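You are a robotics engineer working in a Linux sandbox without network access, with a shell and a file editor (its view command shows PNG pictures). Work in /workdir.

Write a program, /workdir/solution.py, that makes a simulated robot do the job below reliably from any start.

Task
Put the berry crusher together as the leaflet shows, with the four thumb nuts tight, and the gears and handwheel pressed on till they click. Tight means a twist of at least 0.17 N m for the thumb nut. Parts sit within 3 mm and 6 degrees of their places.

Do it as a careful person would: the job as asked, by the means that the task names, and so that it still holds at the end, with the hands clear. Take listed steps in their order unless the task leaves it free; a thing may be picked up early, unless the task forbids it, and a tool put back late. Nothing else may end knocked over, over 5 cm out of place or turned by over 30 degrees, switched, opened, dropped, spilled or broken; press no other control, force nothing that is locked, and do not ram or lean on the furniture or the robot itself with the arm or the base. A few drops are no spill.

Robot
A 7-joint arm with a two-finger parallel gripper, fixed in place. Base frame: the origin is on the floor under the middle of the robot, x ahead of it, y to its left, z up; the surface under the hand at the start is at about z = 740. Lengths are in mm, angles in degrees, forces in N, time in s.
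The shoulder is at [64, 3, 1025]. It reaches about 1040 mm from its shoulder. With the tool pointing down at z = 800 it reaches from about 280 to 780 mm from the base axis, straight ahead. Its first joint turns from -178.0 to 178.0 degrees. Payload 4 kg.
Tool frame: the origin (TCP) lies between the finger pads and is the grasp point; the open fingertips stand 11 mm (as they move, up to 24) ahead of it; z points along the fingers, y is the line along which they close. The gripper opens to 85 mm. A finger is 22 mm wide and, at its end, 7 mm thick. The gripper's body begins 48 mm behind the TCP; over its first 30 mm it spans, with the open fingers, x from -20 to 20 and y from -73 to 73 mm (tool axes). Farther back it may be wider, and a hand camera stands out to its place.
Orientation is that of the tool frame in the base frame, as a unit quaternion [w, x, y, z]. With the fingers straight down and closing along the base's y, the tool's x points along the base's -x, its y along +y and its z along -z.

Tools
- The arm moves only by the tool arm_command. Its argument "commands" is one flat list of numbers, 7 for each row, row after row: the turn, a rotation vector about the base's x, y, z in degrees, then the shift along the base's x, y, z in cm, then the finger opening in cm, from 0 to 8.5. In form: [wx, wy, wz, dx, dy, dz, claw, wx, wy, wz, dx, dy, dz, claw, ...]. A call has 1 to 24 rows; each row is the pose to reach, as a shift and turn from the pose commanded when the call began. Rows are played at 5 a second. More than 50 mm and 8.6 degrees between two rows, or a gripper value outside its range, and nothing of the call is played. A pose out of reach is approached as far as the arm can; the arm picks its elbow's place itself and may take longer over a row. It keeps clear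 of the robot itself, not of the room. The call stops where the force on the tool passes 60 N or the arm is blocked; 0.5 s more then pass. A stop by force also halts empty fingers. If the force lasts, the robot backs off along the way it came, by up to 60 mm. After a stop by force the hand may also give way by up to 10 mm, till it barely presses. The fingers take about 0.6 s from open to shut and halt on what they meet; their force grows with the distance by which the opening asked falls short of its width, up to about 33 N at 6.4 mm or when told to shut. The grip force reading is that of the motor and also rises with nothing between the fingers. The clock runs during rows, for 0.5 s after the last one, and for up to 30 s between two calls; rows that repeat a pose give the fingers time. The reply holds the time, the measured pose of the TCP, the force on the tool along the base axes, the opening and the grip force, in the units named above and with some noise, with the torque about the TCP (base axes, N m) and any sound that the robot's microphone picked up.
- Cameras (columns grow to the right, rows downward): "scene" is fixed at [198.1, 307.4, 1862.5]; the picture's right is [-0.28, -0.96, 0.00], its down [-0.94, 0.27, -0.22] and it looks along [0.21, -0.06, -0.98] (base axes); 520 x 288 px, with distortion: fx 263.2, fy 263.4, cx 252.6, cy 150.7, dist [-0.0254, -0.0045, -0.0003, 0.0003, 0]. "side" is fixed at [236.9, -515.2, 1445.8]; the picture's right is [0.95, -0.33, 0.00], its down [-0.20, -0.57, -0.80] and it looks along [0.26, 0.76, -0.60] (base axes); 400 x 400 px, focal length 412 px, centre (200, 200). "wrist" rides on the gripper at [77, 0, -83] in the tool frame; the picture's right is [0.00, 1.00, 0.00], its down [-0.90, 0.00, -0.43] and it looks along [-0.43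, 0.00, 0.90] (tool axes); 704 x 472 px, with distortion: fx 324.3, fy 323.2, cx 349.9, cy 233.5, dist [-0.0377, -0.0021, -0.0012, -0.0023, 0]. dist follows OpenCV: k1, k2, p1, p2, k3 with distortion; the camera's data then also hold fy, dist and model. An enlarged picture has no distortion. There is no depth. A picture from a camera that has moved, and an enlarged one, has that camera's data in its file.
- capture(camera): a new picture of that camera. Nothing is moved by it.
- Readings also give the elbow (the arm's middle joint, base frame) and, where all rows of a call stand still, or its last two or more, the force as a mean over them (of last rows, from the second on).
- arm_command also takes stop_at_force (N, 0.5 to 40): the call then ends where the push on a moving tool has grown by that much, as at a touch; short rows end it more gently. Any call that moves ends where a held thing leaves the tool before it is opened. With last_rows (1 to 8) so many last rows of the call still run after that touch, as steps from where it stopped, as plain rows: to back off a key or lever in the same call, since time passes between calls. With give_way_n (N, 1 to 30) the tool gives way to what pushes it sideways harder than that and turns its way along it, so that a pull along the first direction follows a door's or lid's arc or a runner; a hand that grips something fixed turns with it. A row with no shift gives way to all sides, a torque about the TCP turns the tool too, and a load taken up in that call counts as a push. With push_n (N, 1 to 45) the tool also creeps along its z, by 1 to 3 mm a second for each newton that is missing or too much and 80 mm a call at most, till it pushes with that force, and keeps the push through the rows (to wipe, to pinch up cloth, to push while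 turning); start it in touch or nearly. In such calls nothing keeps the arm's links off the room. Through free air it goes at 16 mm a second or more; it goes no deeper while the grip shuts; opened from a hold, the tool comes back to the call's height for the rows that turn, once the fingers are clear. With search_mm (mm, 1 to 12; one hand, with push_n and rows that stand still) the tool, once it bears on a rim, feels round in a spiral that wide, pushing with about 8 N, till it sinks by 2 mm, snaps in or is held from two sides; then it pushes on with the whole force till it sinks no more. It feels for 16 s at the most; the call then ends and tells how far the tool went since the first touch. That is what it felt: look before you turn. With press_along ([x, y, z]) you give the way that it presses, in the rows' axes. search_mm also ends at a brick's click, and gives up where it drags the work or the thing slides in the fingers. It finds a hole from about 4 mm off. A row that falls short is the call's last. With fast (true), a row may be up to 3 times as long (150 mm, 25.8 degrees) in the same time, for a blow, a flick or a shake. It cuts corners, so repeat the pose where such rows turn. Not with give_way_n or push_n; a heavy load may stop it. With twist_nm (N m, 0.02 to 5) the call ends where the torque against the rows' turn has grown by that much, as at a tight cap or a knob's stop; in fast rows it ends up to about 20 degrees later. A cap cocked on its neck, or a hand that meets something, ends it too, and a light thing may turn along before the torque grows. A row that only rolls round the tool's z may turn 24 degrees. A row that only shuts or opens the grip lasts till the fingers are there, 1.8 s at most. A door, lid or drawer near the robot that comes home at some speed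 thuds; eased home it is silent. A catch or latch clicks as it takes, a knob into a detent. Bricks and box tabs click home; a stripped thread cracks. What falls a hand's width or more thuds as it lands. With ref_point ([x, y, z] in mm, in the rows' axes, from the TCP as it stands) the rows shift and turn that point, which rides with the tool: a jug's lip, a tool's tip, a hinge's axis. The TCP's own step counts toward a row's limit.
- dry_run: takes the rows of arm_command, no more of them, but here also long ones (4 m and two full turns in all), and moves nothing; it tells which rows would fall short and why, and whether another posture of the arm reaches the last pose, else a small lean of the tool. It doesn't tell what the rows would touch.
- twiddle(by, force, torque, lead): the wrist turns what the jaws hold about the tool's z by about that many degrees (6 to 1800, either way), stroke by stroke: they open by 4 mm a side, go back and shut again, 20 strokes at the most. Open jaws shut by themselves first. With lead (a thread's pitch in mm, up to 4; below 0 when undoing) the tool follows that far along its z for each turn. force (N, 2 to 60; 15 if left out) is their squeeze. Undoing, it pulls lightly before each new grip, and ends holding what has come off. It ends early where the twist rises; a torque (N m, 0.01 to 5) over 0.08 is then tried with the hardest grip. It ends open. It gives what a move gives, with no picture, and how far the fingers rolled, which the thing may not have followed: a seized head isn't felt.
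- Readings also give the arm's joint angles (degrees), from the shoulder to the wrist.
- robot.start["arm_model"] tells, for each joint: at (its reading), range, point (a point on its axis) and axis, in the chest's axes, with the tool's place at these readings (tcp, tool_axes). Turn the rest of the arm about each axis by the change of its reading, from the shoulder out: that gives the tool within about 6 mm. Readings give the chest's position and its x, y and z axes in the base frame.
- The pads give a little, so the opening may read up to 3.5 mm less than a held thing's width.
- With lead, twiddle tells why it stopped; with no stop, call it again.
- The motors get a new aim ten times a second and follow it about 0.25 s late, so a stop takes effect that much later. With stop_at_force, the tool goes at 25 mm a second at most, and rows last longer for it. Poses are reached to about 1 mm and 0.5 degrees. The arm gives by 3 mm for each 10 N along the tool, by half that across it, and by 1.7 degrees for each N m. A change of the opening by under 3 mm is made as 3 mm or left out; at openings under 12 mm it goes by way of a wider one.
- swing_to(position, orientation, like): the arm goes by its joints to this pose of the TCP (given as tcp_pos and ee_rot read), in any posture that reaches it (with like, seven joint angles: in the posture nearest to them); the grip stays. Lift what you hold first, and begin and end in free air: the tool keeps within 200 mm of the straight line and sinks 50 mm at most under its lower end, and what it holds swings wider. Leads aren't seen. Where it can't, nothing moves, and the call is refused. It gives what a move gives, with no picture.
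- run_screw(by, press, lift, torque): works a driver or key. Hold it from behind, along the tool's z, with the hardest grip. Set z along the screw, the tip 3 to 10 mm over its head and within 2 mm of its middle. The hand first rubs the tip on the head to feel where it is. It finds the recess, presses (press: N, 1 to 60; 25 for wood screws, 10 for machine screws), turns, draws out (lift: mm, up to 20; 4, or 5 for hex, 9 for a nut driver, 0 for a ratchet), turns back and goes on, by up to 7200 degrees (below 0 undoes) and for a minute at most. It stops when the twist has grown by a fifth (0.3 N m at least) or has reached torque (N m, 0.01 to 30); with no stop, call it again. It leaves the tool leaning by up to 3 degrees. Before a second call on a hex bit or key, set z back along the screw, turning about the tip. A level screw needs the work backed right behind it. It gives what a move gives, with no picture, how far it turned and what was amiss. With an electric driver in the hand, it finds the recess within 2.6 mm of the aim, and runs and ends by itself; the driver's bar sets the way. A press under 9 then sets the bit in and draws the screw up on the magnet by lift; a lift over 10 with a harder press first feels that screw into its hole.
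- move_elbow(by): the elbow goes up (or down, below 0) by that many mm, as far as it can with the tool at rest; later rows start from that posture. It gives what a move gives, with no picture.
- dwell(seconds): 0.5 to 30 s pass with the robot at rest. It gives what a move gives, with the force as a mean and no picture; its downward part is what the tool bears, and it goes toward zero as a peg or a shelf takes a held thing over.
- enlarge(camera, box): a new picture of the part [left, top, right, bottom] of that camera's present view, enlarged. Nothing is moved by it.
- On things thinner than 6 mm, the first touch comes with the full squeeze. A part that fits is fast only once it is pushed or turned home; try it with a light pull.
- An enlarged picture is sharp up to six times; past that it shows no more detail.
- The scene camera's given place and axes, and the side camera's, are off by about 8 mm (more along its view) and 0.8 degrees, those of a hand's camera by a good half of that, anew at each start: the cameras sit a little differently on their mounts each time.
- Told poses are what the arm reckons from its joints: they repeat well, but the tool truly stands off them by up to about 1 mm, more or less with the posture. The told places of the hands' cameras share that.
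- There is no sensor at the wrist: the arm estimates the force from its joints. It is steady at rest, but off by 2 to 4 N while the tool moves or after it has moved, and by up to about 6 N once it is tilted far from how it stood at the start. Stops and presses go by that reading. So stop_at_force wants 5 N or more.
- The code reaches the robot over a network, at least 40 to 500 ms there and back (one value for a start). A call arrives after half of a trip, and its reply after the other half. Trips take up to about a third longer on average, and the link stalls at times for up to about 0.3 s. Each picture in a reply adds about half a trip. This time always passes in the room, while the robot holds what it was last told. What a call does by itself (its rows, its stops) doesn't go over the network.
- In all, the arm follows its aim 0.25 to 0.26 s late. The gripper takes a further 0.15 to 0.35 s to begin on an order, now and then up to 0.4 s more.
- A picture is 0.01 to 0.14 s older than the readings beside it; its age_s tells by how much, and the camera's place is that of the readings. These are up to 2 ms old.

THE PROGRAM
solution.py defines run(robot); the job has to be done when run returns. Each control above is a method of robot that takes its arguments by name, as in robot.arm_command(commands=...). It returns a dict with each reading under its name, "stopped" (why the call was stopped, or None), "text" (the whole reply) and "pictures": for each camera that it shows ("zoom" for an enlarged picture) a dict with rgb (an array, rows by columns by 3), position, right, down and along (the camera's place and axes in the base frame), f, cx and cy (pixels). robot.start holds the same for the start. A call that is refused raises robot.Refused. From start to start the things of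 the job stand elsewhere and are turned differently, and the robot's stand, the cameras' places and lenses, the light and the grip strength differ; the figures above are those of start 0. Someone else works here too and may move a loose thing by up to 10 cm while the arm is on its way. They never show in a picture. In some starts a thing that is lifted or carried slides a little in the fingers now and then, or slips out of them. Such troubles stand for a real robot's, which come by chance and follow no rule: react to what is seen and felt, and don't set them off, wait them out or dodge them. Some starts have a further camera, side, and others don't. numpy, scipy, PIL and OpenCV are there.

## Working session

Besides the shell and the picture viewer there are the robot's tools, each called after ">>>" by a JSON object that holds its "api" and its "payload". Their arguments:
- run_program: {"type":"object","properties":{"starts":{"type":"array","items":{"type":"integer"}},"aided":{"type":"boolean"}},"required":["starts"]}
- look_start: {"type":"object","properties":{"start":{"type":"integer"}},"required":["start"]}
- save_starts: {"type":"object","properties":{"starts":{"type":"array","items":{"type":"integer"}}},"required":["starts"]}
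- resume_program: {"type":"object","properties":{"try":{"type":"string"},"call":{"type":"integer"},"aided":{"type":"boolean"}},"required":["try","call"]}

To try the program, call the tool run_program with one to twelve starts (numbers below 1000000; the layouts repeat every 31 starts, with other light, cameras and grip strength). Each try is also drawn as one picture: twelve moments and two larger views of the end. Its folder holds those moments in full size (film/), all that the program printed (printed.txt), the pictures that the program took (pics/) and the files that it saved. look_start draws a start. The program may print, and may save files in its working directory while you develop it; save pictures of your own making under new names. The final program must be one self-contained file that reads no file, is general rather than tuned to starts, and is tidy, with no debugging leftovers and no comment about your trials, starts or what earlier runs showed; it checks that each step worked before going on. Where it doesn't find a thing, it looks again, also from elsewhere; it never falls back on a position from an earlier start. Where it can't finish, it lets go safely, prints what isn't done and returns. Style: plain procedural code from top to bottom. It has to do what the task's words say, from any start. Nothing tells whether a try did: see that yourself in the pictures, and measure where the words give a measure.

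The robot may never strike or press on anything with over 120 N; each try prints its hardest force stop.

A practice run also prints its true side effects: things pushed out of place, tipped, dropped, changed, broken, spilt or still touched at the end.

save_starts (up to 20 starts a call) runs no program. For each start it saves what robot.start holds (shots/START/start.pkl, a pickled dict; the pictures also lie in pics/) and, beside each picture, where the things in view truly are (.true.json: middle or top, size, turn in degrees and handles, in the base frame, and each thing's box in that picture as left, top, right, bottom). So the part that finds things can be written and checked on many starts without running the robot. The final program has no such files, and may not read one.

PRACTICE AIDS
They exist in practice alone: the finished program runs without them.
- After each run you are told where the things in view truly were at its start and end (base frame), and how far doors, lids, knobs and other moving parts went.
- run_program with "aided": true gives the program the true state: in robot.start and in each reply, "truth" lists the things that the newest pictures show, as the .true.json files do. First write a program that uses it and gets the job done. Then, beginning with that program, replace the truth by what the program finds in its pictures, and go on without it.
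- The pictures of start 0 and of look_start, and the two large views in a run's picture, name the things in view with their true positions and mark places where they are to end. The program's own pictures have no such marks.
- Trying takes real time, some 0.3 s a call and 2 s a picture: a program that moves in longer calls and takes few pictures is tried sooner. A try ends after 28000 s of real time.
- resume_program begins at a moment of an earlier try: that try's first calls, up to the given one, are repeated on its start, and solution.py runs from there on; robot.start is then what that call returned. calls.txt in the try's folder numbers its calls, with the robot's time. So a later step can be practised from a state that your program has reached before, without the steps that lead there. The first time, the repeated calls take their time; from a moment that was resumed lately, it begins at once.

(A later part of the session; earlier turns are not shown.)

```bash
cd /workdir; sed -n 1,560p solution.py
```

```text
"""Assemble the berry crusher as its leaflet shows.

Every part is a small solid model whose edges are fitted to pictures of the wrist camera.
A pose is a 4 x 4 matrix in the base frame; lengths are in mm and angles in degrees.
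"""
import heapq
from contextlib import suppress
from itertools import islice, product, takewhile
from types import SimpleNamespace

import cv2
import numpy as np
from scipy import ndimage
from scipy.optimize import least_squares
from scipy.sparse.csgraph import dijkstra
from scipy.spatial.distance import cdist
from scipy.spatial.transform import Rotation

X, Y, Z = np.eye(3)
S = SimpleNamespace()


# ---------------------------------------------------------------- geometry

def unit(v):
    v = np.asarray(v, float)
    return v / np.maximum(np.linalg.norm(v, axis=-1, keepdims=True), 1e-12)


def norm(v):
    return float(np.linalg.norm(v))


def wrap(angle, period=360.0):
    return (angle + period / 2) % period - period / 2


def rotation(vector):
    return cv2.Rodrigues(np.radians(np.asarray(vector, float)))[0]


def rotation_vector(matrix):
    return Rotation.from_matrix(matrix[:3, :3]).as_rotvec(degrees=True)


def pose(place=(0, 0, 0), axes=None):
    T = np.eye(4)
    T[:3, 3] = place
    if axes is not None:
        T[:3, :3] = axes
    return T


def shift(x=0.0, y=0.0, z=0.0):
    return pose((x, y, z))


def turn(axis, angle):
    return pose(axes=rotation(np.asarray(axis) * angle))


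def flat_pose(x, y, z, yaw):
    return shift(x, y, z) @ turn(Z, yaw)


def inverse(T):
    return pose(-T[:3, :3].T @ T[:3, 3], T[:3, :3].T)


def apply(T, points):
    return np.asarray(points, float) @ T[:3, :3].T + T[:3, 3]


def heading(v):
    return float(np.degrees(np.arctan2(v[1], v[0])))


def direction(angle):
    return np.array([np.cos(np.radians(angle)), np.sin(np.radians(angle)), 0.0])


def angle_between(a, b):
    return float(np.degrees(np.arccos(np.clip(unit(a) @ unit(b), -1, 1))))


# ---------------------------------------------------------------- solid models

def prism(outline, axis, low, high):
    """A convex solid, given as its two end polygons."""
    outline = np.array(outline, float)
    return np.array([np.insert(outline, axis, level, axis=1) for level in (low, high)])


def box(x0, x1, y0, y1, z0, z1):
    return prism([(x0, y0), (x1, y0), (x1, y1), (x0, y1)], 2, z0, z1)


def circle(radius, middle=(0, 0), sides=32):
    a = np.arange(sides) * 2 * np.pi / sides
    return np.column_stack([np.cos(a), np.sin(a)]) * radius + middle


def cylinder(radius, low, high, middle=(0, 0), axis=2, sides=32):
    return prism(circle(radius, middle, sides), axis, low, high)


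def ring(radius, z, middle=(0, 0), sides=20):
    return np.insert(circle(radius, middle, sides), 2, z, axis=1)


def mirrored(solids, *axes):
    for axis in axes:
        solids = solids + [s * (1 - 2 * np.eye(3)[axis]) for s in solids]
    return solids


def planes_of(solid):
    """Outward normals and offsets of the side faces, then of the two ends."""
    low, high = solid
    ahead = np.roll(solid, -1, axis=1)
    normals = np.vstack([np.cross(ahead[1] - low, high - ahead[0]),
                         np.cross(solid - solid.mean(1, keepdims=True), ahead - solid).sum(1)])
    on = np.vstack([low, low[0], high[0]])
    normals = unit(normals)
    normals *= np.sign(((on - solid.mean((0, 1))) * normals).sum(1))[:, None]
    return normals, (normals * on).sum(1)


def inside(planes, points, margin=0.0):
    hit = np.zeros(len(points), bool)
    for normals, offsets in planes:
        hit |= (points @ normals.T - offsets < margin).all(1)
    return hit


def hidden(planes, points, eye):
    """Which points lie behind one of the solids, as seen from the eye."""
    rays = unit(eye - points)
    far = np.linalg.norm(eye - points, axis=1)
    out = np.zeros(len(points), bool)
    for normals, offsets in planes:
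        rate = rays @ normals.T
        t = (offsets - 0.03 - points @ normals.T) / np.where(abs(rate) < 1e-9, 1e-9, rate)
        enter = np.where(rate < 0, t, 0).max(1).clip(0)
        leave = np.minimum(np.where(rate > -1e-9, t, np.inf).min(1), far)
        out |= leave - enter > 0.25
    return out


def make_model(solids, loops=(), step=3.0, walls=None):
    """Sample the edges of a union of solids and of closed lines. Other things meet its walls, where these differ.

    The points of a long edge share its errors, so each of them weighs less.
    """
    planes = [planes_of(s) for s in solids]
    edges = []
    for solid, (normals, _) in zip(solids, planes):
        n = solid.shape[1]
        for i in range(n):
            j = (i + 1) % n
            edges += [(solid[0, i], solid[0, j], normals[i], normals[n]),
                      (solid[1, i], solid[1, j], normals[i], normals[n + 1]),
                      (solid[0, j], solid[1, j], normals[i], normals[j])]
    for loop in loops:
        edges += [(a, b, np.zeros(3), np.zeros(3)) for a, b in zip(loop, np.roll(loop, -1, axis=0))]
    rows, weights = [], []
    for a, b, first, second in edges:
        length = norm(b - a)
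        count = max(1, round(length / step), min(4, int(length * 1.5 / step)))
        weights += [min(1, np.sqrt(10 / max(length, 1)))] * count
        rows += [(a + (b - a) * (k + 0.5) / count, unit(b - a), first, second) for k in range(count)]
    points, tangents, first, second = np.array(rows).transpose(1, 0, 2)
    bend = (first * second).sum(1, keepdims=True)
    past_first = inside(planes, points + 0.2 * unit(first - second * bend) - 0.02 * second)
    past_second = inside(planes, points + 0.2 * unit(second - first * bend) - 0.02 * first)
    covered = inside(planes, points + 0.2 * unit(first + second))
    keep = ~first.any(1) | ~(past_first | past_second) | (covered & (past_first != past_second))
    corners = np.vstack([s.reshape(-1, 3) for s in walls or solids])
    return SimpleNamespace(solids=solids or walls, corners=corners, low=corners.min(0), high=corners.max(0), planes=planes,
                           walls=[planes_of(s) for s in walls] if walls else planes,
                           points=points[keep], tangents=tangents[keep], first=first[keep], second=second[keep],
                           smooth=bend[keep, 0] > 0.9, weights=np.array(weights)[keep])


def placed_planes(planes, T):
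    return [(n @ T[:3, :3].T, d + n @ (T[:3, :3].T @ T[:3, 3])) for n, d in planes]


# ---------------------------------------------------------------- pictures and edge fitting

def make_view(picture):
    """A picture with its camera; self.cover lists the solids that may hide things in it."""
    axes = np.column_stack([picture['right'], picture['down'], picture['along']])
    rgb = np.ascontiguousarray(picture['rgb'])
    tone = cv2.GaussianBlur(rgb.astype(np.float32), (0, 0), 0.7)
    grain = float(np.median(abs(tone[:, 2:] - tone[:, :-2]))) / 2
    told = pose(picture['position'], Rotation.from_matrix(axes).as_matrix())
    return SimpleNamespace(rgb=rgb, tone=tone, grain=max(grain, 0.15), told=told, T=told, cover=[],
                           focal=np.array([picture['f'], picture.get('fy', picture['f'])], float),
                           centre=np.array([picture['cx'], picture['cy']]) - 0.5,
                           dist=np.array(picture.get('dist', np.zeros(5)), float))


def project(view, points):
    p = apply(inverse(view.T), points)
    x, y = np.moveaxis(p[..., :2] / np.maximum(p[..., 2:], 1.0), -1, 0).clip(-1.6, 1.6)
    k1, k2, p1, p2, k3 = view.dist
    r2 = x * x + y * y
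    k = 1 + r2 * (k1 + r2 * (k2 + r2 * k3))
    xy = [x * k + 2 * p1 * x * y + p2 * (r2 + 2 * x * x), y * k + p1 * (r2 + 2 * y * y) + 2 * p2 * x * y]
    return np.where(p[..., 2:] > 1, np.stack(xy, -1) * view.focal + view.centre, -1e4)


def on_level(view, pixels, z):
    """Where the rays through these pixels meet the level z."""
    xy = (np.array(pixels, float).reshape(-1, 1, 2) - view.centre) / view.focal
    xy = cv2.undistortPoints(xy, np.eye(3), view.dist)[:, 0]
    rays = np.column_stack([xy, np.ones(len(xy))]) @ view.T[:3, :3].T
    return view.T[:3, 3] + rays * ((z - view.T[2, 3]) / rays[:, 2:])


def in_picture(view, pixels, margin=3):
    return ((pixels > margin) & (pixels < np.array(view.rgb.shape[1::-1]) - 1 - margin)).all(-1)


def sample(image, pixels):
    pixels = pixels.astype(np.float32)
    return cv2.remap(image, pixels[..., 0], pixels[..., 1], cv2.INTER_LINEAR, borderMode=cv2.BORDER_REPLICATE)


def visible_edges(view, model, T, cover=()):
    """The model's edge points that the view shows: index, place, pixel and normal in the picture."""
    eye = apply(inverse(T), view.T[:3, 3])
    to_eye = eye - model.points
    facing = (to_eye * model.first).sum(1) * (to_eye * model.second).sum(1)
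    index = np.flatnonzero((~model.smooth | (facing < 0)) & in_picture(view, project(view, apply(T, model.points))))
    index = index[~hidden(model.planes, model.points[index], eye)]
    index = index[~hidden(view.cover + list(cover), apply(T, model.points[index]), view.T[:3, 3])]
    points = apply(T, model.points[index])
    pixels = project(view, points)
    along = project(view, points + 0.2 * model.tangents[index] @ T[:3, :3].T) - pixels
    scale = view.focal[0] / apply(inverse(view.T), points)[:, 2]
    keep = np.linalg.norm(along, axis=1) > 0.04 * scale
    along = unit(along[keep])
    return SimpleNamespace(index=index[keep], points=points[keep], pixels=pixels[keep], along=along,
                           normals=along[:, ::-1] * [1, -1], scale=scale[keep], weights=model.weights[index[keep]])


def edge_profiles(view, edges, reach):
    """Edge strength across each edge point, pixel by pixel, in units of the picture's grain."""
    steps = np.arange(-reach - 1, reach + 2)
    across = edges.pixels[:, None] + steps[None, :, None] * edges.normals[:, None]
    strips = [sample(view.tone, across + k * edges.along[:, None]) for k in (-3, -1.5, 0, 1.5, 3)]
    mean = sum(strips) / 5
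    slope = np.linalg.norm(mean[:, 2:] - mean[:, :-2], axis=2) / 2
    drift = np.linalg.norm(strips[4] + strips[3] - strips[1] - strips[0], axis=2)[:, 1:-1] / 9
    return np.maximum(slope - 0.8 * drift, 0) / view.grain * in_picture(view, across[:, 1:-1], 1)


def nearest_edges(profiles, spread):
    """Offset (pixels) and weight of the likeliest edge in each profile."""
    left, mid, right = profiles[:, :-2], profiles[:, 1:-1], profiles[:, 2:]
    steps = np.arange(mid.shape[1]) - mid.shape[1] // 2
    offsets = steps + ((left - right) / np.minimum(2 * (left - 2 * mid + right), -1e-6)).clip(-0.5, 0.5)
    strength = np.where((mid >= left) & (mid > right) & (mid > 2), mid, 0)
    best = (np.sqrt(strength) * np.exp(-0.5 * (offsets / spread[:, None]) ** 2)).argmax(1)
    rows = np.arange(len(mid))
    found = strength[rows, best]
    return offsets[rows, best], found / (found + 4)


def twists(T, shifts=(), turns=()):
    """Free motions of a thing: shifts along, and turns about, axes of the frame T."""
    rows = [np.r_[np.zeros(3), T[:3, :3] @ a] for a in shifts]
    for a in turns:
        w = np.radians(T[:3, :3] @ a)
        rows.append(np.r_[w, np.cross(T[:3, 3], w)])
    return np.array(rows)


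def displaced(T, motions, amounts):
    w, v = np.split(np.asarray(amounts) @ motions, 2)
    return pose(T[:3, 3] + np.cross(w, T[:3, 3]) + v, rotation(np.degrees(w)) @ T[:3, :3])


def pixel_rates(view, edges, motions):
    """How far each edge point moves in the picture for one unit of each motion."""
    moved = edges.points + 0.05 * (np.cross(motions[:, None, :3], edges.points) + motions[:, None, 3:])
    return (project(view, moved) - edges.pixels) / 0.05


def edge_rates(view, edges, motions):
    return (pixel_rates(view, edges, motions) * edges.normals).sum(2).T


def edge_channels(tone, grain):
    """Edge strength from 0 to 1 at each pixel, for each of eight directions of the edge's normal."""
    gx, gy = (cv2.Sobel(tone, cv2.CV_32F, *order, scale=1 / 8) for order in ((1, 0), (0, 1)))
    xx, xy, yy = (cv2.GaussianBlur((a * b).sum(2), (0, 0), 0.8) for a, b in ((gx, gx), (gx, gy), (gy, gy)))
    sharp = np.sqrt((xx - yy) ** 2 + 4 * xy ** 2)
    strength = np.maximum(np.sqrt(sharp) / grain - 1.5, 0)
    strength /= strength + 6
    cos, sin = (xx - yy) / (sharp + 1e-6), 2 * xy / (sharp + 1e-6)
    return [strength * np.maximum(cos * float(np.cos(a)) + sin * float(np.sin(a)), 0) ** 2
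            for a in np.arange(8) * np.pi / 4]


def channel_of(normals):
    return np.rint(np.arctan2(normals[..., 1], normals[..., 0]) / np.pi * 8).astype(int) % 8


def widened_channels(view, radius):
    """A view's edge channels as bytes, widened by so many pixels; the newest ones are kept for use."""
    maps = next((maps for other, r, maps in S.channels if other is view and r == radius), None)
    if maps is None:
        if radius:
            disc = cv2.getStructuringElement(cv2.MORPH_ELLIPSE, (radius | 1, radius | 1))
            maps = np.array([cv2.GaussianBlur(cv2.dilate(c, disc), (0, 0), radius / 2) for c in widened_channels(view, 0)])
        else:
            maps = np.array([(255 * c).astype(np.uint8) for c in edge_channels(view.tone, view.grain)])
        S.channels = S.channels[-11:] + [(view, radius, maps)]
    return maps


def coarse_fit(views, model, T, motions, spans, cover=()):
    """Try a grid of displacements within the spans; gives the pose that meets the most edges, and its score."""
    count = {1: 41, 2: 25, 3: 15, 4: 9}.get(len(spans), 5)
    grid = np.stack(np.meshgrid(*[np.linspace(-s, s, count) for s in spans]), -1).reshape(-1, len(spans))
    total, used = -1e-4 * ((grid / spans) ** 2).sum(1), 5
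    for view in views:
        edges = visible_edges(view, model, T, cover)
        if len(edges.index) < 5:
            continue
        rates = pixel_rates(view, edges, motions)
        cell = np.median((np.linalg.norm(rates, axis=2).T * spans).max(1)) / (count - 1)
        maps = widened_channels(view, int(np.clip(round(cell), 1, 12)))
        stride = 1 + len(edges.index) // 250
        channels = channel_of(edges.normals)
        for i in range(0, len(channels), stride):
            u, v = np.rint(edges.pixels[i] + grid @ rates[:, i]).astype(int).T
            strength = maps[channels[i], v.clip(0, maps.shape[1] - 1), u.clip(0, maps.shape[2] - 1)]
            total += strength * (edges.weights[i] * stride / 255)
        used += edges.weights.sum()
    return displaced(T, motions, grid[total.argmax()]), total.max() / used


def matched_edges(view, model, T, spread, cover=()):
    """The model's visible edge points, each with the picture's nearest edge within about spread mm."""
    edges = visible_edges(view, model, T, cover)
    if len(edges.index) < 3:
        return None
    width = np.maximum(spread * edges.scale, 0.9)
    edges.offsets, strength = nearest_edges(edge_profiles(view, edges, int(2.5 * width.max()) + 2), width)
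    edges.met = np.minimum(1.4 * strength, 1) * (abs(edges.offsets) < 1.3 * width)
    edges.pull = np.sqrt(strength * edges.weights) / (1 + (edges.offsets / width) ** 2) / np.maximum(0.25 * edges.scale, 0.7)
    return edges


def fine_fit(views, model, T, motions, cover=(), spreads=(1.5, 1.0, 0.7, 0.5, 0.35, 0.35), slack=20.0):
    """Pull the model onto the nearest edges; gives the pose and the share of its edges that are met.

    The slack tells, for each motion, about how far the true pose may be from the given one.
    """
    gone, stiffness = np.zeros(len(motions)), np.ones(len(motions)) / np.square(slack)
    for spread in spreads:
        square, side, met, seen = np.zeros((len(motions),) * 2), np.zeros(len(motions)), 0.0, 0.0
        for view in views:
            edges = matched_edges(view, model, T, spread, cover)
            if edges:
                rows = edge_rates(view, edges, motions) * edges.pull[:, None]
                square, side = square + rows.T @ rows, side + rows.T @ (edges.offsets * edges.pull)
                met, seen = met + edges.met @ edges.weights, seen + edges.weights.sum()
        trust = min(1, 60 / max(seen, 1))
        step = np.linalg.solve(trust * square + np.diag(stiffness + 0.05), trust * side - stiffness * gone)
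        T, gone = displaced(T, motions, step), gone + step
    return T, met / max(seen, 15)


def advantage(view, model, T, other, cover=()):
    """How much better a pose meets the picture than another, from -1 to 1, on the edges where the two differ."""
    shares = []
    for own, rival in ((T, other), (other, T)):
        edges = matched_edges(view, model, own, 0.35, cover)
        if not edges:
            return 0.0
        apart = ((project(view, apply(rival, model.points[edges.index])) - edges.pixels) * edges.normals).sum(1)
        weights = edges.weights * (abs(apart) > np.maximum(0.6 * edges.scale, 1.5))
        shares.append(edges.met @ weights / max(weights.sum(), 4))
    return shares[0] - shares[1]
# ---------------------------------------------------------------- the crusher and the hand
# The frame's axes: x along the rollers toward the gears, y to the back, z up from the bench.

WALL_X, ROLLER_Y, ROLLER_Z, STUD_Y, STUD_TOP, WALL_TOP = 68.0, 21.5, 89.5, 58.0, 132.0, 97.0

# Where a part that has toppled can be held: the line along which the fingers close, their opening, a point between them.
PINCHES = {'bearing': [(X, 20.8, (0, 0, 13)), (Y, 36, (0, 0, 13)), (Z, 26, (0, 0, 13))],
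           'bar': [(X, 19.6, (0, y, 10)) for y in (0, -40, 40)] + [(Z, 22, (0, y, 11)) for y in (-40, 40)],
           'guard': [(Y, 5.8, (0, 0, 20))] + [(Z, 40, (x, 0, 20)) for x in (0, -25, 25, -45, 45)],
           'nut': [(X, 25.1, (0, 0, 12))], 'red gear': [(X, 36, (0, 0, 6))], 'blue gear': [(X, 53.3, (0, 0, 6))]}
# The sides on which it may come to lie.
SIDES = {'bearing': (-Z, Y, X, Z), 'bar': (-Z, X, Z), 'guard': (-Z, Y, X), 'wheel': (-Z, X, 0.88 * Z - 0.475 * X),
         'pan': (-Z, X), 'hopper': (-Z, X + 0.056 * Z),
         'nut': (-Z, Y, Z, 0.75 * Y - 0.66 * Z), 'red gear': (-Z, Y, Z, 0.8 * Y + 0.6 * Z), 'blue gear': (-Z, Y, Z)}
BOXES = ('pan', 'hopper')


def frame_model():
    post = prism([(-5.9, 70), (5.9, 70), (5.9, 94), (4, WALL_TOP), (-4, WALL_TOP), (-5.9, 94)], 0, 62.1, 73.9)
    cheek = prism([(37.1, 70), (71.8, 70), (71.8, WALL_TOP), (39, WALL_TOP), (37.1, 94)], 0, 62.1, 73.9)
    stud = [cylinder(2.9, WALL_TOP, STUD_TOP - 1.5, (WALL_X, STUD_Y), sides=20),
            np.array([ring(2.9, STUD_TOP - 1.5, (WALL_X, STUD_Y)), ring(1.8, STUD_TOP - 0.3, (WALL_X, STUD_Y))])]
    channel = [box(56.2, 62.1, 41.2, 43.4, 53.7, 96), box(56.2, 62.1, 52.2, 54.3, 53.7, 96)]
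    return make_model([box(-99.8, 99.8, -84.8, 84.8, 0, 5)] + mirrored([box(-40, 40, 72, 75.2, 5, 10.8)], 1)
                      + mirrored([box(62.1, 73.9, -71.8, 71.8, 5, 70), post], 0)
                      + mirrored([cheek] + stud + channel, 0, 1))


def rectangle(a, b, z):
    return np.array([(-a, -b, z), (a, -b, z), (a, b, z), (-a, b, z)], float)


def rounded_rectangle(a, b, radius, z):
    return np.array([np.sign(corner) * (a - radius, b - radius, 0) + radius * direction(90 * k + t) + z * Z
                     for k, corner in enumerate(((1, 1, 0), (-1, 1, 0), (-1, -1, 0), (1, -1, 0)))
                     for t in np.linspace(0, 90, 6)])


def gear_model(teeth, tip):
    root = tip - 2.55
    tooth = prism([(root - 0.3, -1.75), (tip, -0.9), (tip, 0.9), (root - 0.3, 1.75)], 2, 0, 12)
    return make_model([cylinder(root, 0, 12, sides=2 * teeth), cylinder(12, 12, 20.4)]
                      + [apply(turn(Z, 360 * k / teeth), tooth) for k in range(teeth)], [ring(5.25, z) for z in (0, 20.4)], step=2.5)


def roller_model(long):
    steps = [(19.1, -56, 56), (6, -80, -56), (6, 56, 81), (5, 81, 101.7)] + [(4, 101.7, 121.7)] * long
    return make_model([cylinder(radius, low, high, axis=0, sides=24) for radius, low, high in steps])


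def make_kinds():
    """The kinds of things on the bench, the most distinctive first."""
    bearing = ([box(-10.4, 10.4, -14.9, 14.9, 0, 13.5)] + mirrored([box(6.7, 10.4, 14.9, 18, 0, 26)], 0, 1)
               + mirrored([prism([(6.4, 13.5), (14.9, 13.5), (14.9, 26), (8.5, 26), (6.4, 23)], 0, -10.4, 10.4)], 1))
    bar = [box(-9.8, 9.8, -72, 72, 0, 16)] + mirrored([prism([(17.7, 16), (72, 16), (72, 22), (21, 22)], 0, -9.8, 9.8)], 1)
    hopper = [box(-73, 73, -66, 66, 66, 88), np.array([rectangle(55.5, 36.4, 26), rectangle(73, 66, 66)]),
              box(-55.5, 55.5, -36.4, 36.4, 0, 26), box(-77.8, 77.8, -17, 17, 0, 3)]
    pan = np.array([rounded_rectangle(52.8, 69.9, 11.5, z) for z in (3, 39.5)])
    pan_walls = [box(-52.8, 52.8, -69.9, 69.9, 0, 1.2)] + mirrored([box(51, 52.8, -68, 68, 0, 39.5)], 0) \
        + mirrored([box(-51, 51, 68, 69.9, 0, 39.5)], 1)
    wheel = [np.array([ring(43.3, 0, sides=48), ring(45.2, 2, sides=48)]), cylinder(45.2, 2, 12, sides=48), cylinder(11.7, 12, 21.8),
             cylinder(9.1, 18, 48, (36, 0), sides=24), np.array([ring(9.1, 48, (36, 0), 24), ring(6, 53, (36, 0), 24)])]
    nut = [cylinder(12.55, 5.5, 18.8), cylinder(8.4, 0, 5.5)]
    wheel_rings = [ring(4.2, 21.8), ring(4.2, 0), ring(11.6, 0)] + [ring(r, z, sides=48) for r, z in ((36.2, 0), (36.2, 13.5), (43.4, 13.5))]
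    leaflet = prism([(0, 0), (168, 258), (168, 0)], 0, -210, 210)
    # name: model, number, height at rest, turn that repeats its shape, level of its plainest outline, colour
    table = {
        'frame': (frame_model(), 0, 0, 180, 5, 'green'),
        'leaflet': (make_model([], [leaflet[[0, 1, 1, 0], [0, 0, 1, 1]]], 8, [leaflet]), 1, 0, 360, 0, 'paper'),
        'red roller': (roller_model(True), 1, 19.3, 360, 0, 'red'),
        'blue roller': (roller_model(False), 1, 19.3, 360, 0, 'blue'),
        'wheel': (make_model(wheel, wheel_rings), 1, 0, 360, 12, 'black'),
        'hopper': (make_model(hopper, [rectangle(71, 64, 88)]), 1, 0, 180, 88, None),
        'pan': (make_model([pan], [rounded_rectangle(51.3, 68.4, 10, 39.5)], walls=pan_walls), 1, 0, 180, 39.5, None),
        'guard': (make_model([box(-61, 61, -2.9, 2.9, 0, 40)], step=2), 2, 4, 180, 40, 'paper'),
        'bar': (make_model(bar, [ring(4, z, (0, y)) for y in (-STUD_Y, STUD_Y) for z in (0, 22)], step=2), 2, 0, 180, 22, None),
        'blue gear': (gear_model(27, 26.85), 1, 0, 360 / 27, 12, 'blue'),
        'red gear': (gear_model(18, 18.25), 1, 0, 360 / 18, 12, 'red'),
        'bearing': (make_model(bearing, step=1.5), 4, 0, 180, 26, 'bronze'),
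        'nut': (make_model(nut, [ring(3.3, z) for z in (0, 18.8)], step=1.5), 4, 0, 0, 18.8, 'black'),
        'rack': (make_model([box(-35, 35, -40, 40, 0, 17.5)], step=2), 0, 0, 180, 17.5, None),
    }
    fields = ('model', 'number', 'rest', 'period', 'level', 'colour')
    return {name: SimpleNamespace(name=name, pinches=PINCHES.get(name, ()), sides=SIDES.get(name, (-Z,)),
                                  plainness=0.85 if 'roller' in name or name == 'wheel' else 1, **dict(zip(fields, row)))
            for name, row in table.items()}


def rest_pose(kind, side):
    """The pose of a thing that lies on one of its sides, with its middle over the origin."""
    axis = np.cross(side, -Z)
    M = turn(unit(axis) if norm(axis) > 1e-6 else X, angle_between(side, -Z))
    corners = apply(M, kind.model.corners)
    return pose(-(corners.min(0) + corners.max(0) * (1, 1, 0)) / (2, 2, 1)) @ M


def middle_of(kind, T):
    return apply(T, (kind.model.low + kind.model.high) / 2)


def is_round(kind):
    return kind.period < 90


def lying_side(kind, T):
    """The side on which a thing in this pose lies, as a direction in its own axes."""
    down = -T[2, :3]
    if not kind.pinches:
        return down if len(kind.sides) > 1 and down[2] > -0.9 else -Z
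    if is_round(kind) and abs(down[2]) < 0.7:
        return unit(down * (1, 1, 0))
    return np.sign(down) * np.eye(3)[abs(down).argmax()]


def pinches_across(kind, side):
    """The level lines along which the fingers can close on a thing that lies on this side."""
    if is_round(kind):
        axes = [direction(a) for a in range(0, 180, 20)] if side[2] else [np.cross(side, Z)]
        return [(axis, width, point) for _, width, point in kind.pinches for axis in axes]
    return [pinch for pinch in kind.pinches if pinch[0] @ side == 0]


def turns_left(kind, side):
    """How many quarter turns in the fingers stand a thing upright from this side."""
    if abs(side[2]) > 0.5:
        return 0 if side[2] < 0 else 2
    return 1 if any(abs(axis[2]) < 0.5 for axis, _, _ in pinches_across(kind, side)) else 2


def fingertip(opening):
    """How far the fingertips stand ahead of the TCP."""
    return 23.8 - 0.009 * (opening / 2 - 4) ** 2


def finger_solids(opening):
    y, z = opening / 2, fingertip(opening)
    reach = 66 + 0.1 * opening
    return mirrored([box(-11, 11, y, y + 6.7, z - 38, z), box(-8, 8, y + 6.7, y + 13.5, z - 38, z - 6.5),
                     prism([(y + 2, z - 37), (y + 18, z - 37), (y + 31, z - 45), (reach, -80), (8, -80)], 0, -19, 19)], 1)


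def hand_solids(opening):
    reach = 64 + 0.1 * opening
    return finger_solids(opening) + [
        box(-14, 14, -reach, reach, -96, -70), box(-20, 20, -42, 42, -104, -49),
        cylinder(40, -190, -100, sides=12), cylinder(48, -355, -190, sides=12), box(-57, -32, -18, 18, -122, -83),
        prism([(64, -95), (89, -83), (101, -106), (76, -118), (35, -126), (35, -112)], 1, -22, 22),
        box(30, 79, -45, 45, -168, -137)]


# ---------------------------------------------------------------- moving the arm

class Trouble(Exception):
    """A step did not go as it should."""


class Hopeless(Exception):
    """The job cannot be finished."""


def take_readings(reply):
    if 'tcp_pos' in reply:
        w, x, y, z = reply['ee_rot']
        S.tool = pose(reply['tcp_pos'], Rotation.from_quat([x, y, z, w]).as_matrix())
        S.force, S.moment = np.array(reply['contact_force'], float), np.array(reply['moment'], float)
        S.width = reply['width']
        S.joints = np.array(reply['joint angles'], float)
    if any(line.startswith('heard') and ('snap' in line or 'click' in line) for line in reply['text'].splitlines()):
        S.fastened = True
    return reply
```

```bash
cd /workdir; sed -n 560,1075p solution.py
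```

```text
def read_arm(start):
    arm = start['arm_model']
    shoulder, elbow, wrist = (np.array(arm['point'][i]) for i in (1, 3, 5))
    S.shoulder = np.array(start['chest position']) + (*arm['point'][0][:2], shoulder[2])
    S.upper_arm, S.forearm, S.hand = norm(elbow - shoulder), norm(wrist - elbow), norm(arm['tcp'] - wrist)


def posture(T):
    """Joint angles for a tool pose with the elbow up, and the reach (mm) that is left to spare."""
    wrist = T[:3, 3] - S.hand * T[:3, 2] - S.shoulder
    a, b, d = S.upper_arm, S.forearm, norm(wrist)
    lift = np.degrees(np.arccos(np.clip((a * a + d * d - b * b) / (2 * a * d), -1, 1)))
    bend = np.degrees(np.arccos(np.clip((d * d - a * a - b * b) / (2 * a * b), -1, 1)))
    swing, lean = heading(wrist), angle_between(wrist, Z) - lift
    M = (rotation(Z * swing) @ rotation(Y * (lean + bend))).T @ T[:3, :3] @ rotation(Z * 180)
    roll, pitch = -heading(M[:, 2]), angle_between(M[:, 2], Z)
    if abs(roll) > 90 and pitch < 40:
        roll, pitch = wrap(roll + 180), -pitch
    spin = -heading((rotation(Y * -pitch) @ rotation(Z * roll) @ M)[:, 0])
    return np.array([swing, lean, 0, bend, roll, pitch, spin]), a + b - d


def strain(T):
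    """Zero for a comfortable pose, growing toward the arm's limits; infinite beyond them."""
    q, spare = posture(T)
    if spare < 6 or q[3] > 141 or abs(q[4]) > 135 or abs(q[5]) > 113 or abs(q[6]) > 168 or abs(q[0]) > 168:
        return np.inf
    return float(np.sum(np.maximum([(35 - spare) / 15, (q[3] - 132) / 8, (q[5] - 100) / 12, (abs(q[6]) - 145) / 20,
                                    (20 - q[5]) / 20 * min(1, abs(q[4]) / 20)], 0)))


def hand_pose(place, roll, lean=(0, 0)):
    """A tool pose by its roll (0: camera outward) and its lean (outward, to the left) from straight down."""
    bearing = heading(np.asarray(place) - S.shoulder)
    return pose(place, rotation(Z * bearing) @ rotation((lean[1], -lean[0], 0)) @ rotation(Z * roll) @ rotation(X * 180))


def tool_pose(q):
    """The tool's pose in a posture with the elbow up."""
    swing, lean, _, bend, roll, pitch, spin = q
    upper, fore = (rotation(Z * swing) @ rotation(Y * angle) for angle in (lean, lean + bend))
    axes = fore @ rotation(Z * -roll) @ rotation(Y * pitch) @ rotation(Z * (180 - spin))
    return pose(S.shoulder + S.upper_arm * upper[:, 2] + S.forearm * fore[:, 2] + S.hand * axes[:, 2], axes)


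def line(start, end, step=45.0, angle=8.0):
    """Poses along the straight way from one tool pose to another."""
    offset, spin = end[:3, 3] - start[:3, 3], rotation_vector(end[:3, :3] @ start[:3, :3].T)
    count = int(max(1, np.ceil(norm(offset) / step), np.ceil(norm(spin) / angle)))
    return [pose(start[:3, 3] + offset * t, rotation(spin * t) @ start[:3, :3]) for t in np.arange(1, count + 1) / count]


def raised(T, by):
    return shift(z=by) @ T


def play(poses, **options):
    """Run through tool poses at the present opening; gives the last reply."""
    for first in range(0, len(poses), 20):
        chunk = poses[first:first + 20]
        rows = [[*rotation_vector(T[:3, :3] @ S.aim[:3, :3].T), *(T[:3, 3] - S.aim[:3, 3]) / 10, S.opening / 10]
                for T in chunk]
        reply = take_readings(S.robot.arm_command(commands=np.round(rows, 4).ravel().tolist(), **options))
        cut_short = reply['stopped'] or 'out of reach' in reply['text']
        S.aim = S.tool if cut_short else chunk[-1]
        if cut_short:
            break
    return reply


def go(*targets, step=45.0):
    """Straight moves through free air; a hand that ends a little off is given time, then led on from where it is."""
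    poses = [S.aim]
    for T in targets:
        poses += line(poses[-1], T, step)
    goal, reply = poses[-1], play(poses[1:] + poses[-1:])
    for afresh in (False, True, False):
        if not reply['stopped'] and norm(S.force) < 20 and 3 < norm(S.tool[:3, 3] - goal[:3, 3]) < 40:
            S.aim = S.tool if afresh else S.aim
            reply = play(line(S.aim, goal, step) + [goal] * 2)
    if reply['stopped'] or norm(S.tool[:3, 3] - goal[:3, 3]) > 10:
        raise Trouble(f"the hand did not get through ({reply['stopped'] or 'out of reach'})")


def set_opening(opening):
    S.opening = float(np.clip(opening, 0, 85))
    return play([S.aim] * 3)


def within_reach(T):
    """The pose itself, or the nearest one toward the shoulder that the arm can take."""
    for _ in range(60):
        if posture(T)[1] >= 12:
            break
        T = pose(-5 * direction(heading(T[:3, 3] - S.shoulder))) @ T
    return T


def lifted(T, level):
    """The pose raised to a level, with the hand leaning back as far as the wrist needs."""
    for _ in range(4 if level > T[2, 3] else 0):
        q = posture(within_reach(raised(T, level - T[2, 3])))[0]
        q[5] = min(q[5], 111)
        T = tool_pose(q)
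    return T


def arc(start, end, least=1):
    """Poses on the way that the joints take, which keeps all of them within their ranges."""
    a, b = posture(start)[0], posture(end)[0]
    if abs(wrap(a[4] - S.joints[4])) > 110:
        a[4:] = wrap(a[4] + 180), -a[5], a[6] + 180
    near = S.joints[6] + (S.joints[4] - a[4]) * np.cos(np.radians(a[5]))
    a[6] = near + wrap(a[6] - near)
    count = max(least, int(norm((b - a) * (2, 2, 0, 1.5, 1, 1, 1)) / 7) + 1)
    return [tool_pose(a + (b - a) * t) for t in np.arange(1, count + 1) / count]


def swing(T):
    """Go to a pose in free air in the posture with the elbow up."""
    x, y, z, w = Rotation.from_matrix(T[:3, :3]).as_quat().tolist()
    take_readings(S.robot.swing_to(position=T[:3, 3].tolist(), orientation=[w, x, y, z], like=posture(T)[0].tolist()))
    S.aim = S.tool


def unwind():
    """Raise the hand and swing back to the usual posture, where the elbow has drifted aside or the wrist has turned over.

    A load is swung only where the wrist need not be turned over to hold it so.
    """
    drifted, turned_over = abs(wrap(S.joints[2])) > 68, S.joints[5] < 10
    if turned_over and posture(S.tool)[0][5] > 25 if S.held else drifted or turned_over:
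        above = hand_pose(S.shoulder * (1, 1, 0) + 480 * direction(heading(S.aim[:3, 3] - S.shoulder)) + (S.bench + 380) * Z, 0)
        play(line(S.aim, lifted(S.aim, S.bench + 330)))
        if S.tool[2, 3] < S.bench + 280:
            play(line(S.aim, pose(above[:3, 3], S.aim[:3, :3])))
        with suppress(S.robot.Refused):
            swing(above)


def creep(T, way, run, tolerance):
    """Come to a pose along a way in short steps, aiming off sideways as far as the arm's friction asks.

    Gives that offset.
    """
    offset = np.zeros(3)
    for _ in range(4):
        for left in np.linspace(run, 0, 4):
            P = pose(-way * left) @ T
            go(pose(offset) @ P)
            error = P[:3, 3] - S.tool[:3, 3]
            error -= way * (error @ way)
            if left:
                offset = (offset + 0.6 * error * (left < run)).clip(-2, 2)
        if norm(error) < tolerance:
            break
        offset = (offset + 0.6 * error).clip(-2, 2)
    return offset


# ---------------------------------------------------------------- looking

def wrist_view(picture):
    view = make_view(picture)
    view.T = view.told @ S.mount_error
    view.tool, view.width = S.tool, S.width
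    view.cover = placed_planes([(n, d + 1.2) for n, d in map(planes_of, finger_solids(S.width))], S.tool)
    return view


def look():
    return wrist_view(S.robot.capture(camera='wrist')['pictures']['wrist'])


def look_closely():
    """The part of the wrist camera's view that lies beside the fingers, enlarged twice."""
    return wrist_view(S.robot.enlarge(camera='wrist', box=[176, 46, 528, 282])['pictures']['zoom'])


def viewpoint(target, distance, roll, lean=(0, 0)):
    """A tool pose from which the camera sees the target beside the fingers."""
    sight = rotation(Y * -13) @ Z * distance + S.mount[:3, 3]
    T = hand_pose(target, roll, lean)
    for _ in range(6):
        T = hand_pose(target - T[:3, :3] @ sight, roll, lean)
    return T


def colour_mask(view, colour):
    """Pixels of a plain colour, once the light's tint and strength are taken out."""
    r, g, b = np.moveaxis((view.tone + 3) / S.tint, -1, 0)
    beige = (abs(r / g - 1.09) < 0.06) & (abs(b / g - 0.8) < 0.05) & (g > 70)
    light = np.percentile(g[beige], 70) if beige.mean() > 0.02 else 150
    tests = {'green': lambda: (g > 1.22 * r) & (g > 1.08 * b) & (g > 16),
             'red': lambda: (r > 1.7 * g) & (g < 1.45 * b) & (r > 0.3 * light),
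             'blue': lambda: (b > 1.35 * r) & (b > 1.1 * g) & (b > 0.23 * light),
             'bronze': lambda: (r > 1.2 * g) & (r < 2.2 * g) & (g > 1.55 * b) & (r > 0.27 * light),
             'black': lambda: (g < 0.7 * light) & (b > 0.84 * g) & (r < 1.25 * g) & (g < 1.12 * r) & (b < 1.2 * r),
             'paper': lambda: (g > 0.8 * light) & (b > 0.85 * g) & (b < g) & (r < 1.15 * g),
             'beige': lambda: beige & (g > 0.6 * light)}
    return tests[colour]().astype(np.uint8)


def green_patch(view):
    """The middle of the largest green patch that could be the frame, or None."""
    mask = cv2.morphologyEx(colour_mask(view, 'green'), cv2.MORPH_CLOSE, np.ones((5, 5)))
    best = (3000, None)
    for contour in cv2.findContours(mask, cv2.RETR_EXTERNAL, cv2.CHAIN_APPROX_SIMPLE)[0]:
        outline = on_level(view, contour, S.bench + 30)[:, :2].astype(np.float32)
        middle, sides, _ = cv2.minAreaRect(outline)
        area = cv2.contourArea(outline)
        if area > best[0] and max(sides) < 400 and 250 < norm(middle - S.shoulder[:2]) < 900:
            best = (area, np.array([*middle, S.bench + 50]))
    return best[1]


def flat_motions(T):
    return twists(T, (X, Y), (Z,))


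def frame_in(view):
    """The frame's pose, but for half a turn, from one view; None if it is not there."""
    middle = green_patch(view)
    if middle is None:
        return None
    model = S.kinds['frame'].model
    guesses = [flat_pose(*middle[:2], S.bench, yaw) for yaw in range(0, 180, 10)]
    T = max((coarse_fit([view], model, G, flat_motions(G), (28, 28, 5)) for G in guesses), key=lambda fit: fit[1])[0]
    T = coarse_fit([view], model, T, twists(T, (X, Y, Z), (Z,)), (4, 4, 8, 2))[0]
    T, met = fine_fit([view], model, T, twists(T, (X, Y, Z), (Z,)), spreads=(3, 2, 1.5, 1, 0.7))
    return T if met > 0.45 else None


def sweep_poses():
    return [hand_pose(S.shoulder * (1, 1, 0) + 480 * direction(bearing) + (S.bench + 380) * Z, 90)
            for bearing in (30, 60, 90, 120, 0, -30, -60, -90)]


def find_frame():
    """Take up a posture with the elbow up over the green frame and find its pose roughly."""
    pictures = S.robot.start['pictures']
    patches = [green_patch(make_view(pictures[name])) for name in ('scene', 'wrist', 'side') if name in pictures]
    hints = [within_reach(viewpoint(p, 350, 90)) for p in patches if p is not None]
    for T in hints + sweep_poses():
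        try:
            if abs(wrap(S.joints[2])) > 30 or S.joints[1] < 0:
                swing(T)
            travel(T, 300)
        except S.robot.Refused:
            continue
        patch = green_patch(look())
        if patch is not None:
            travel(within_reach(viewpoint(patch, 320, 90)), 250)
            frame = frame_in(look())
            if frame is not None:
                return frame
    raise Trouble('the frame was not found')


def adjust_camera(views, frame):
    """Solve for the camera's true place on the hand, and for the frame, from views all round the frame."""
    model = S.kinds['frame'].model
    located = []
    for view in views:
        motions = twists(raised(frame, 60), (X, Y, Z), (Z,))
        T = coarse_fit([view], model, frame, motions[:3], (14, 14, 14))[0]
        T = coarse_fit([view], model, T, motions, (3, 3, 4, 2))[0]
        T, met = fine_fit([view], model, T, twists(raised(T, 60), (X, Y, Z), (X, Y, Z)), spreads=(2, 1.5, 1, .7, .5, .4))
        if met > 0.5:
            located.append((view.told, inverse(view.T) @ T))
    if len(located) < 4:
        raise Trouble('the frame was not seen from enough sides')
    corners = np.array([(x, y, z) for x in (-70, 70) for y in (-70, 70) for z in (0, 100)], float)

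    def misfit(x):
        error, F = pose(x[:3], rotation(x[3:6])), flat_pose(*x[6:])
        gaps = [(apply(told @ error @ seen, corners) - apply(F, corners)).ravel() for told, seen in located]
        return np.concatenate(gaps + [x[:3] / 5, x[3:6], [(x[8] - S.bench) / 2]])

    x = least_squares(misfit, np.r_[np.zeros(6), frame[:3, 3], heading(frame[:3, 0])], loss='soft_l1', f_scale=0.5).x
    if np.median(abs(misfit(x))) > 0.8:
        raise Trouble('the views of the frame disagree')
    return pose(x[:3], rotation(x[3:6])), flat_pose(*x[6:])


def lettering(views, frame):
    """How white the base plate is where its word FRONT should be."""
    points = apply(frame, [(x, y, 5) for x in np.arange(-18, 18, 0.7) for y in np.arange(-83, -76, 0.7)])
    solids = placed_planes(S.kinds['frame'].model.planes, frame)
    shares = []
    for view in views:
        pixels = project(view, points)
        seen = in_picture(view, pixels) & ~hidden(solids + view.cover, points + 0.3 * Z, view.T[:3, 3])
        if seen.sum() > 150:
            shares.append(np.ptp(np.percentile(sample(view.tone, pixels[seen][None])[0, :, 0], (10, 90))))
    return np.median(shares) if shares else 0.0


def bench_tint(views):
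    """How the light tints things, told by the beige bench round the frame."""
    places = np.array([S.frame[:3, 3] + radius * direction(a) for radius in (150, 180, 210) for a in range(0, 360, 3)])
    pixels = [project(view, places) for view in views]
    colours = np.vstack([sample(view.tone, p[None])[0, in_picture(view, p)] + 3 for view, p in zip(views, pixels)])
    colours = colours[colours[:, 1] > np.median(colours[:, 1]) * 0.8]
    return (np.median(colours / colours[:, 1:2], axis=0) / (1.09, 1, 0.8)).astype(np.float32)


def calibrate():
    frame = find_frame()
    middle = frame[:3, 3] + 55 * Z
    views = []
    for distance, roll, lean in ((300, 150, (22, 0)), (235, 90, (5, 0)), (290, 90, (12, -25)), (260, 0, (12, 0)),
                                 (290, -90, (12, 25)), (235, -90, (5, 0)), (270, -150, (8, 0))):
        poses = (viewpoint(middle, distance, roll, (lean[0] + more, lean[1])) for more in (0, 8, 16, 24))
        T = next((T for T in poses if strain(T) < np.inf), None)
        if T is not None:
            travel(T, 180)
            views.append(look())
    S.mount_error, frame = adjust_camera(views, frame)
    for view in views:
        view.T = view.told @ S.mount_error
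    S.frame = max((frame, frame @ turn(Z, 180)), key=lambda F: lettering(views, F))
    S.bench = S.frame[2, 3]
    S.mount = S.mount @ S.mount_error
    S.tint = bench_tint(views)


def survey_views(radius, distance, roll):
    """Overlapping pictures of the bench, swept round the shoulder on both sides of the frame."""
    middle = heading(S.frame[:3, 3] - S.shoulder)
    views = []
    for offset in range(-72, 73, 16):
        target = S.shoulder * (1, 1, 0) + radius * direction(middle + offset) + S.bench * Z
        travel(within_reach(viewpoint(target, distance, roll)), 300, opening=85)
        views.append(look())
    return views


def begin(robot):
    S.robot = robot
    take_readings(robot.start)
    read_arm(robot.start)
    S.aim, S.opening = S.tool, 85.0
    S.bench = 740.0
    S.tint = np.ones(3, np.float32)
    S.kinds, S.hands, S.things, S.held, S.last_seen, S.shunned = make_kinds(), {}, [], None, {}, []
    S.mount = inverse(S.tool) @ make_view(robot.start['pictures']['wrist']).told
    S.mount_error, S.fastened, S.channels = np.eye(4), False, []


# ---------------------------------------------------------------- finding the loose parts

CELL, PRESENT = 2.0, 0.4
SWEEPS = ((570, 450, 90), (430, 400, 75), (700, 420, 105))


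def open_pixels(view):
    """Pixels that the hand does not hide."""
    mask = np.ones(view.rgb.shape[:2], np.uint8)
    for solid in hand_solids(view.width)[:8]:
        corners = project(view, apply(view.tool, solid.reshape(-1, 3)))
        cv2.fillConvexPoly(mask, cv2.convexHull(corners[corners[:, 0] > -9000].astype(np.int32)), 0)
    return cv2.erode(mask, np.ones((9, 9)))


def level_maps(views, places, colour):
    """What the views agree on at a level grid of places: edges in eight directions, a colour, and bare bench."""
    total, weights = np.zeros((10, *places.shape[:2]), np.float32), np.full(places.shape[:2], 0.01, np.float32)
    for view in views:
        rows, columns = (np.flatnonzero(abs(along - eye) < 420)
                         for along, eye in ((places[:, 0, 1], view.T[1, 3]), (places[0, :, 0], view.T[0, 3])))
        if min(len(rows), len(columns)) < 5:
            continue
        window = np.s_[..., rows[0]:rows[-1], columns[0]:columns[-1]]
        near = places[window[1:]]
        pixels = project(view, near)
        steepness = unit(view.T[:3, 3] - near)[..., 2] ** 8
        weight = (in_picture(view, pixels, 6) * sample(open_pixels(view), pixels) * steepness).astype(np.float32)
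        total[window] += weight * np.array(edge_channels(sample(view.tone, pixels), view.grain) + [
            sample(colour_mask(view, colour), pixels) if colour else np.ones_like(weight),
            sample(colour_mask(view, 'beige'), pixels)], np.float32)
        weights[window] += weight
    total /= weights
    return total


def gathered(maps, layers, offsets):
    """For every cell, the mean of the given layers at the given offsets (mm) from it."""
    cells = np.rint(offsets[:, :2] / CELL).astype(int)
    total = np.zeros(maps.shape[1:], np.float32)
    rows, columns = total.shape
    for layer, (u, v) in zip(layers, cells):
        if abs(u) < columns and abs(v) < rows:
            total[max(0, -v):rows - max(0, v), max(0, -u):columns - max(0, u)] += \
                maps[layer, max(0, v):rows + min(0, v), max(0, u):columns + min(0, u)]
    return total / len(cells)


def thinned(items, count):
    return items[np.linspace(0, len(items) - 1, min(count, len(items))).astype(int)]


def colour_points(kind):
    """Points of a thing, on the level of its outline, that should show its colour."""
    x, y = np.meshgrid(*np.linspace(kind.model.low[:2], kind.model.high[:2], 23).T)
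    points = np.column_stack([x.ravel(), y.ravel(), np.full(x.size, max(kind.level - 1.5, 1.5))])
    return thinned(points[inside(kind.model.walls, points, -1)], 41)


def candidates(kind, views, middle, reach, count, overlap=0.25):
    """The likeliest poses of a kind of thing at rest on the bench, within reach of a middle."""
    model = kind.model
    outline = thinned(np.flatnonzero((abs(model.points[:, 2] - kind.level) < 0.1) & (abs(model.tangents[:, 2]) < 0.1)), 71)
    size = np.linalg.norm(model.points[outline, :2], axis=1).max()
    steps = np.arange(-reach - size, reach + size, CELL)
    places = np.stack(np.broadcast_arrays(middle[0] + steps, middle[1] + steps[:, None], S.bench + kind.rest + kind.level), -1)
    maps = level_maps(views, places, kind.colour)
    yaws = np.linspace(0, kind.period, int(kind.period * min(size, 100) / 220) + 1, endpoint=False)
    best, best_yaw, patch = np.zeros(maps.shape[1:]), np.zeros(maps.shape[1:]), colour_points(kind)
    for yaw in yaws if kind.name != 'wheel' else [0]:
        R = turn(Z, yaw)
        score = gathered(maps, channel_of(apply(R, np.cross(model.tangents[outline], Z))), apply(R, model.points[outline]))
        if kind.colour:
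            score *= gathered(maps, [8] * len(patch), apply(R, patch))
        best_yaw[score > best] = yaw
        best = np.maximum(best, score)
    best *= np.minimum(3 * ndimage.uniform_filter(maps[9], int((2 * size + 40) / CELL)), 1)
    best *= np.linalg.norm(places[..., :2] - middle[:2], axis=2) < reach
    peaks = np.argwhere((best == ndimage.maximum_filter(best, 11)) & (best > 0.02))
    poses = (flat_pose(*places[v, u, :2], S.bench + kind.rest, best_yaw[v, u])
             for v, u in sorted(peaks, key=lambda peak: -best[tuple(peak)]))
    return list(islice((T for T in poses if not overlaps(kind, T, overlap)), count))


def footprint(kind, T):
    return cv2.convexHull(apply(T, kind.model.corners)[:, :2].astype(np.float32))


def overlaps(kind, T, share=0.25):
    """Whether a thing in this pose would stand where one of the known things stands."""
    own = footprint(kind, T)
    others = [footprint(thing.kind, thing.T) for thing in S.things if thing.kind.name != 'rack']
    return any(cv2.intersectConvexConvex(own, other)[0] > share * min(cv2.contourArea(own), cv2.contourArea(other))
               for other in others)


def cover_for(T, but=None):
    """The solids of the known things near a pose."""
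    return [plane for thing in S.things if thing is not but and thing is not S.held and norm(thing.T[:2, 3] - T[:2, 3]) < 260
            for plane in placed_planes(thing.kind.model.walls, thing.T)]


def colour_share(kind, views, T):
    if not kind.colour:
        return 1.0
    shares = []
    for view in views:
        pixels = project(view, apply(T, colour_points(kind)))[None]
        seen = (in_picture(view, pixels) * sample(open_pixels(view), pixels)) > 0
        shares += list(sample(colour_mask(view, kind.colour), pixels)[seen])
    return np.mean(shares) if shares else 0.0


def period_of(kind, T):
    """The turn on the bench that repeats the shape of a thing in this pose; zero if it is round."""
    return kind.period if abs(T[2, 2]) > 0.97 else 360


def rest_motions(kind, T):
    return twists(pose(T[:3, 3]), (X, Y), (Z,) if period_of(kind, T) else ())


def confirm(kind, views, T):
    """Fit a candidate to the views that see it best; gives its pose and a score from 0 to 1."""
    def sight(view):
        pixels = project(view, apply(T, thinned(kind.model.points, 30)))[None]
        return np.mean(in_picture(view, pixels) * sample(open_pixels(view), pixels)) * unit(view.T[:3, 3] - T[:3, 3])[2]
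    views = sorted(views, key=sight)[-3:]
    size = abs(kind.model.points[:, :2]).max()
    spins = range(0, 360, 20) if kind.name == 'wheel' else (0, 180) if 'roller' in kind.name else (0,)
    spans = (30, 30, 5) if kind.name == 'leaflet' else (5, 5, 10 if kind.name == 'wheel' else 300 / size)
    motions = rest_motions(kind, T)
    T = max((coarse_fit(views, kind.model, T @ turn(Z, spin), motions, spans[:len(motions)]) for spin in spins),
            key=lambda fit: fit[1])[0]
    T, met = fine_fit(views, kind.model, T, rest_motions(kind, T), spreads=(3, 2, 1.5, 1, 1))
    return T, met * (1.5 if 'gear' in kind.name else 1) * min(1, 0.2 + 1.3 * colour_share(kind, views, T))


def add_thing(kind, T, seated=False, stray=False):
    S.things.append(SimpleNamespace(kind=kind, T=T, level=T[2, 3], seated=seated, stray=stray))
    return S.things[-1]


def detect(kind, views, middle, reach, number):
    """Add up to so many things of a kind to the known things; gives them."""
    fits = [confirm(kind, views, T) for T in candidates(kind, views, middle, reach, number + 3)]
    found = []
    for T, score in sorted(fits, key=lambda fit: -fit[1]):
        if score > 0.4 and len(found) < number and not overlaps(kind, T):
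            found.append(add_thing(kind, T))
    return found


def missing(kind):
    return kind.number - sum(thing.kind is kind for thing in S.things)


def survey():
    """Find the leaflet and all the parts."""
    S.things = []
    add_thing(S.kinds['frame'], S.frame, seated=True)
    for sweep in SWEEPS:
        kinds = [kind for kind in S.kinds.values() if missing(kind) > 0]
        views = survey_views(*sweep) if kinds else []
```

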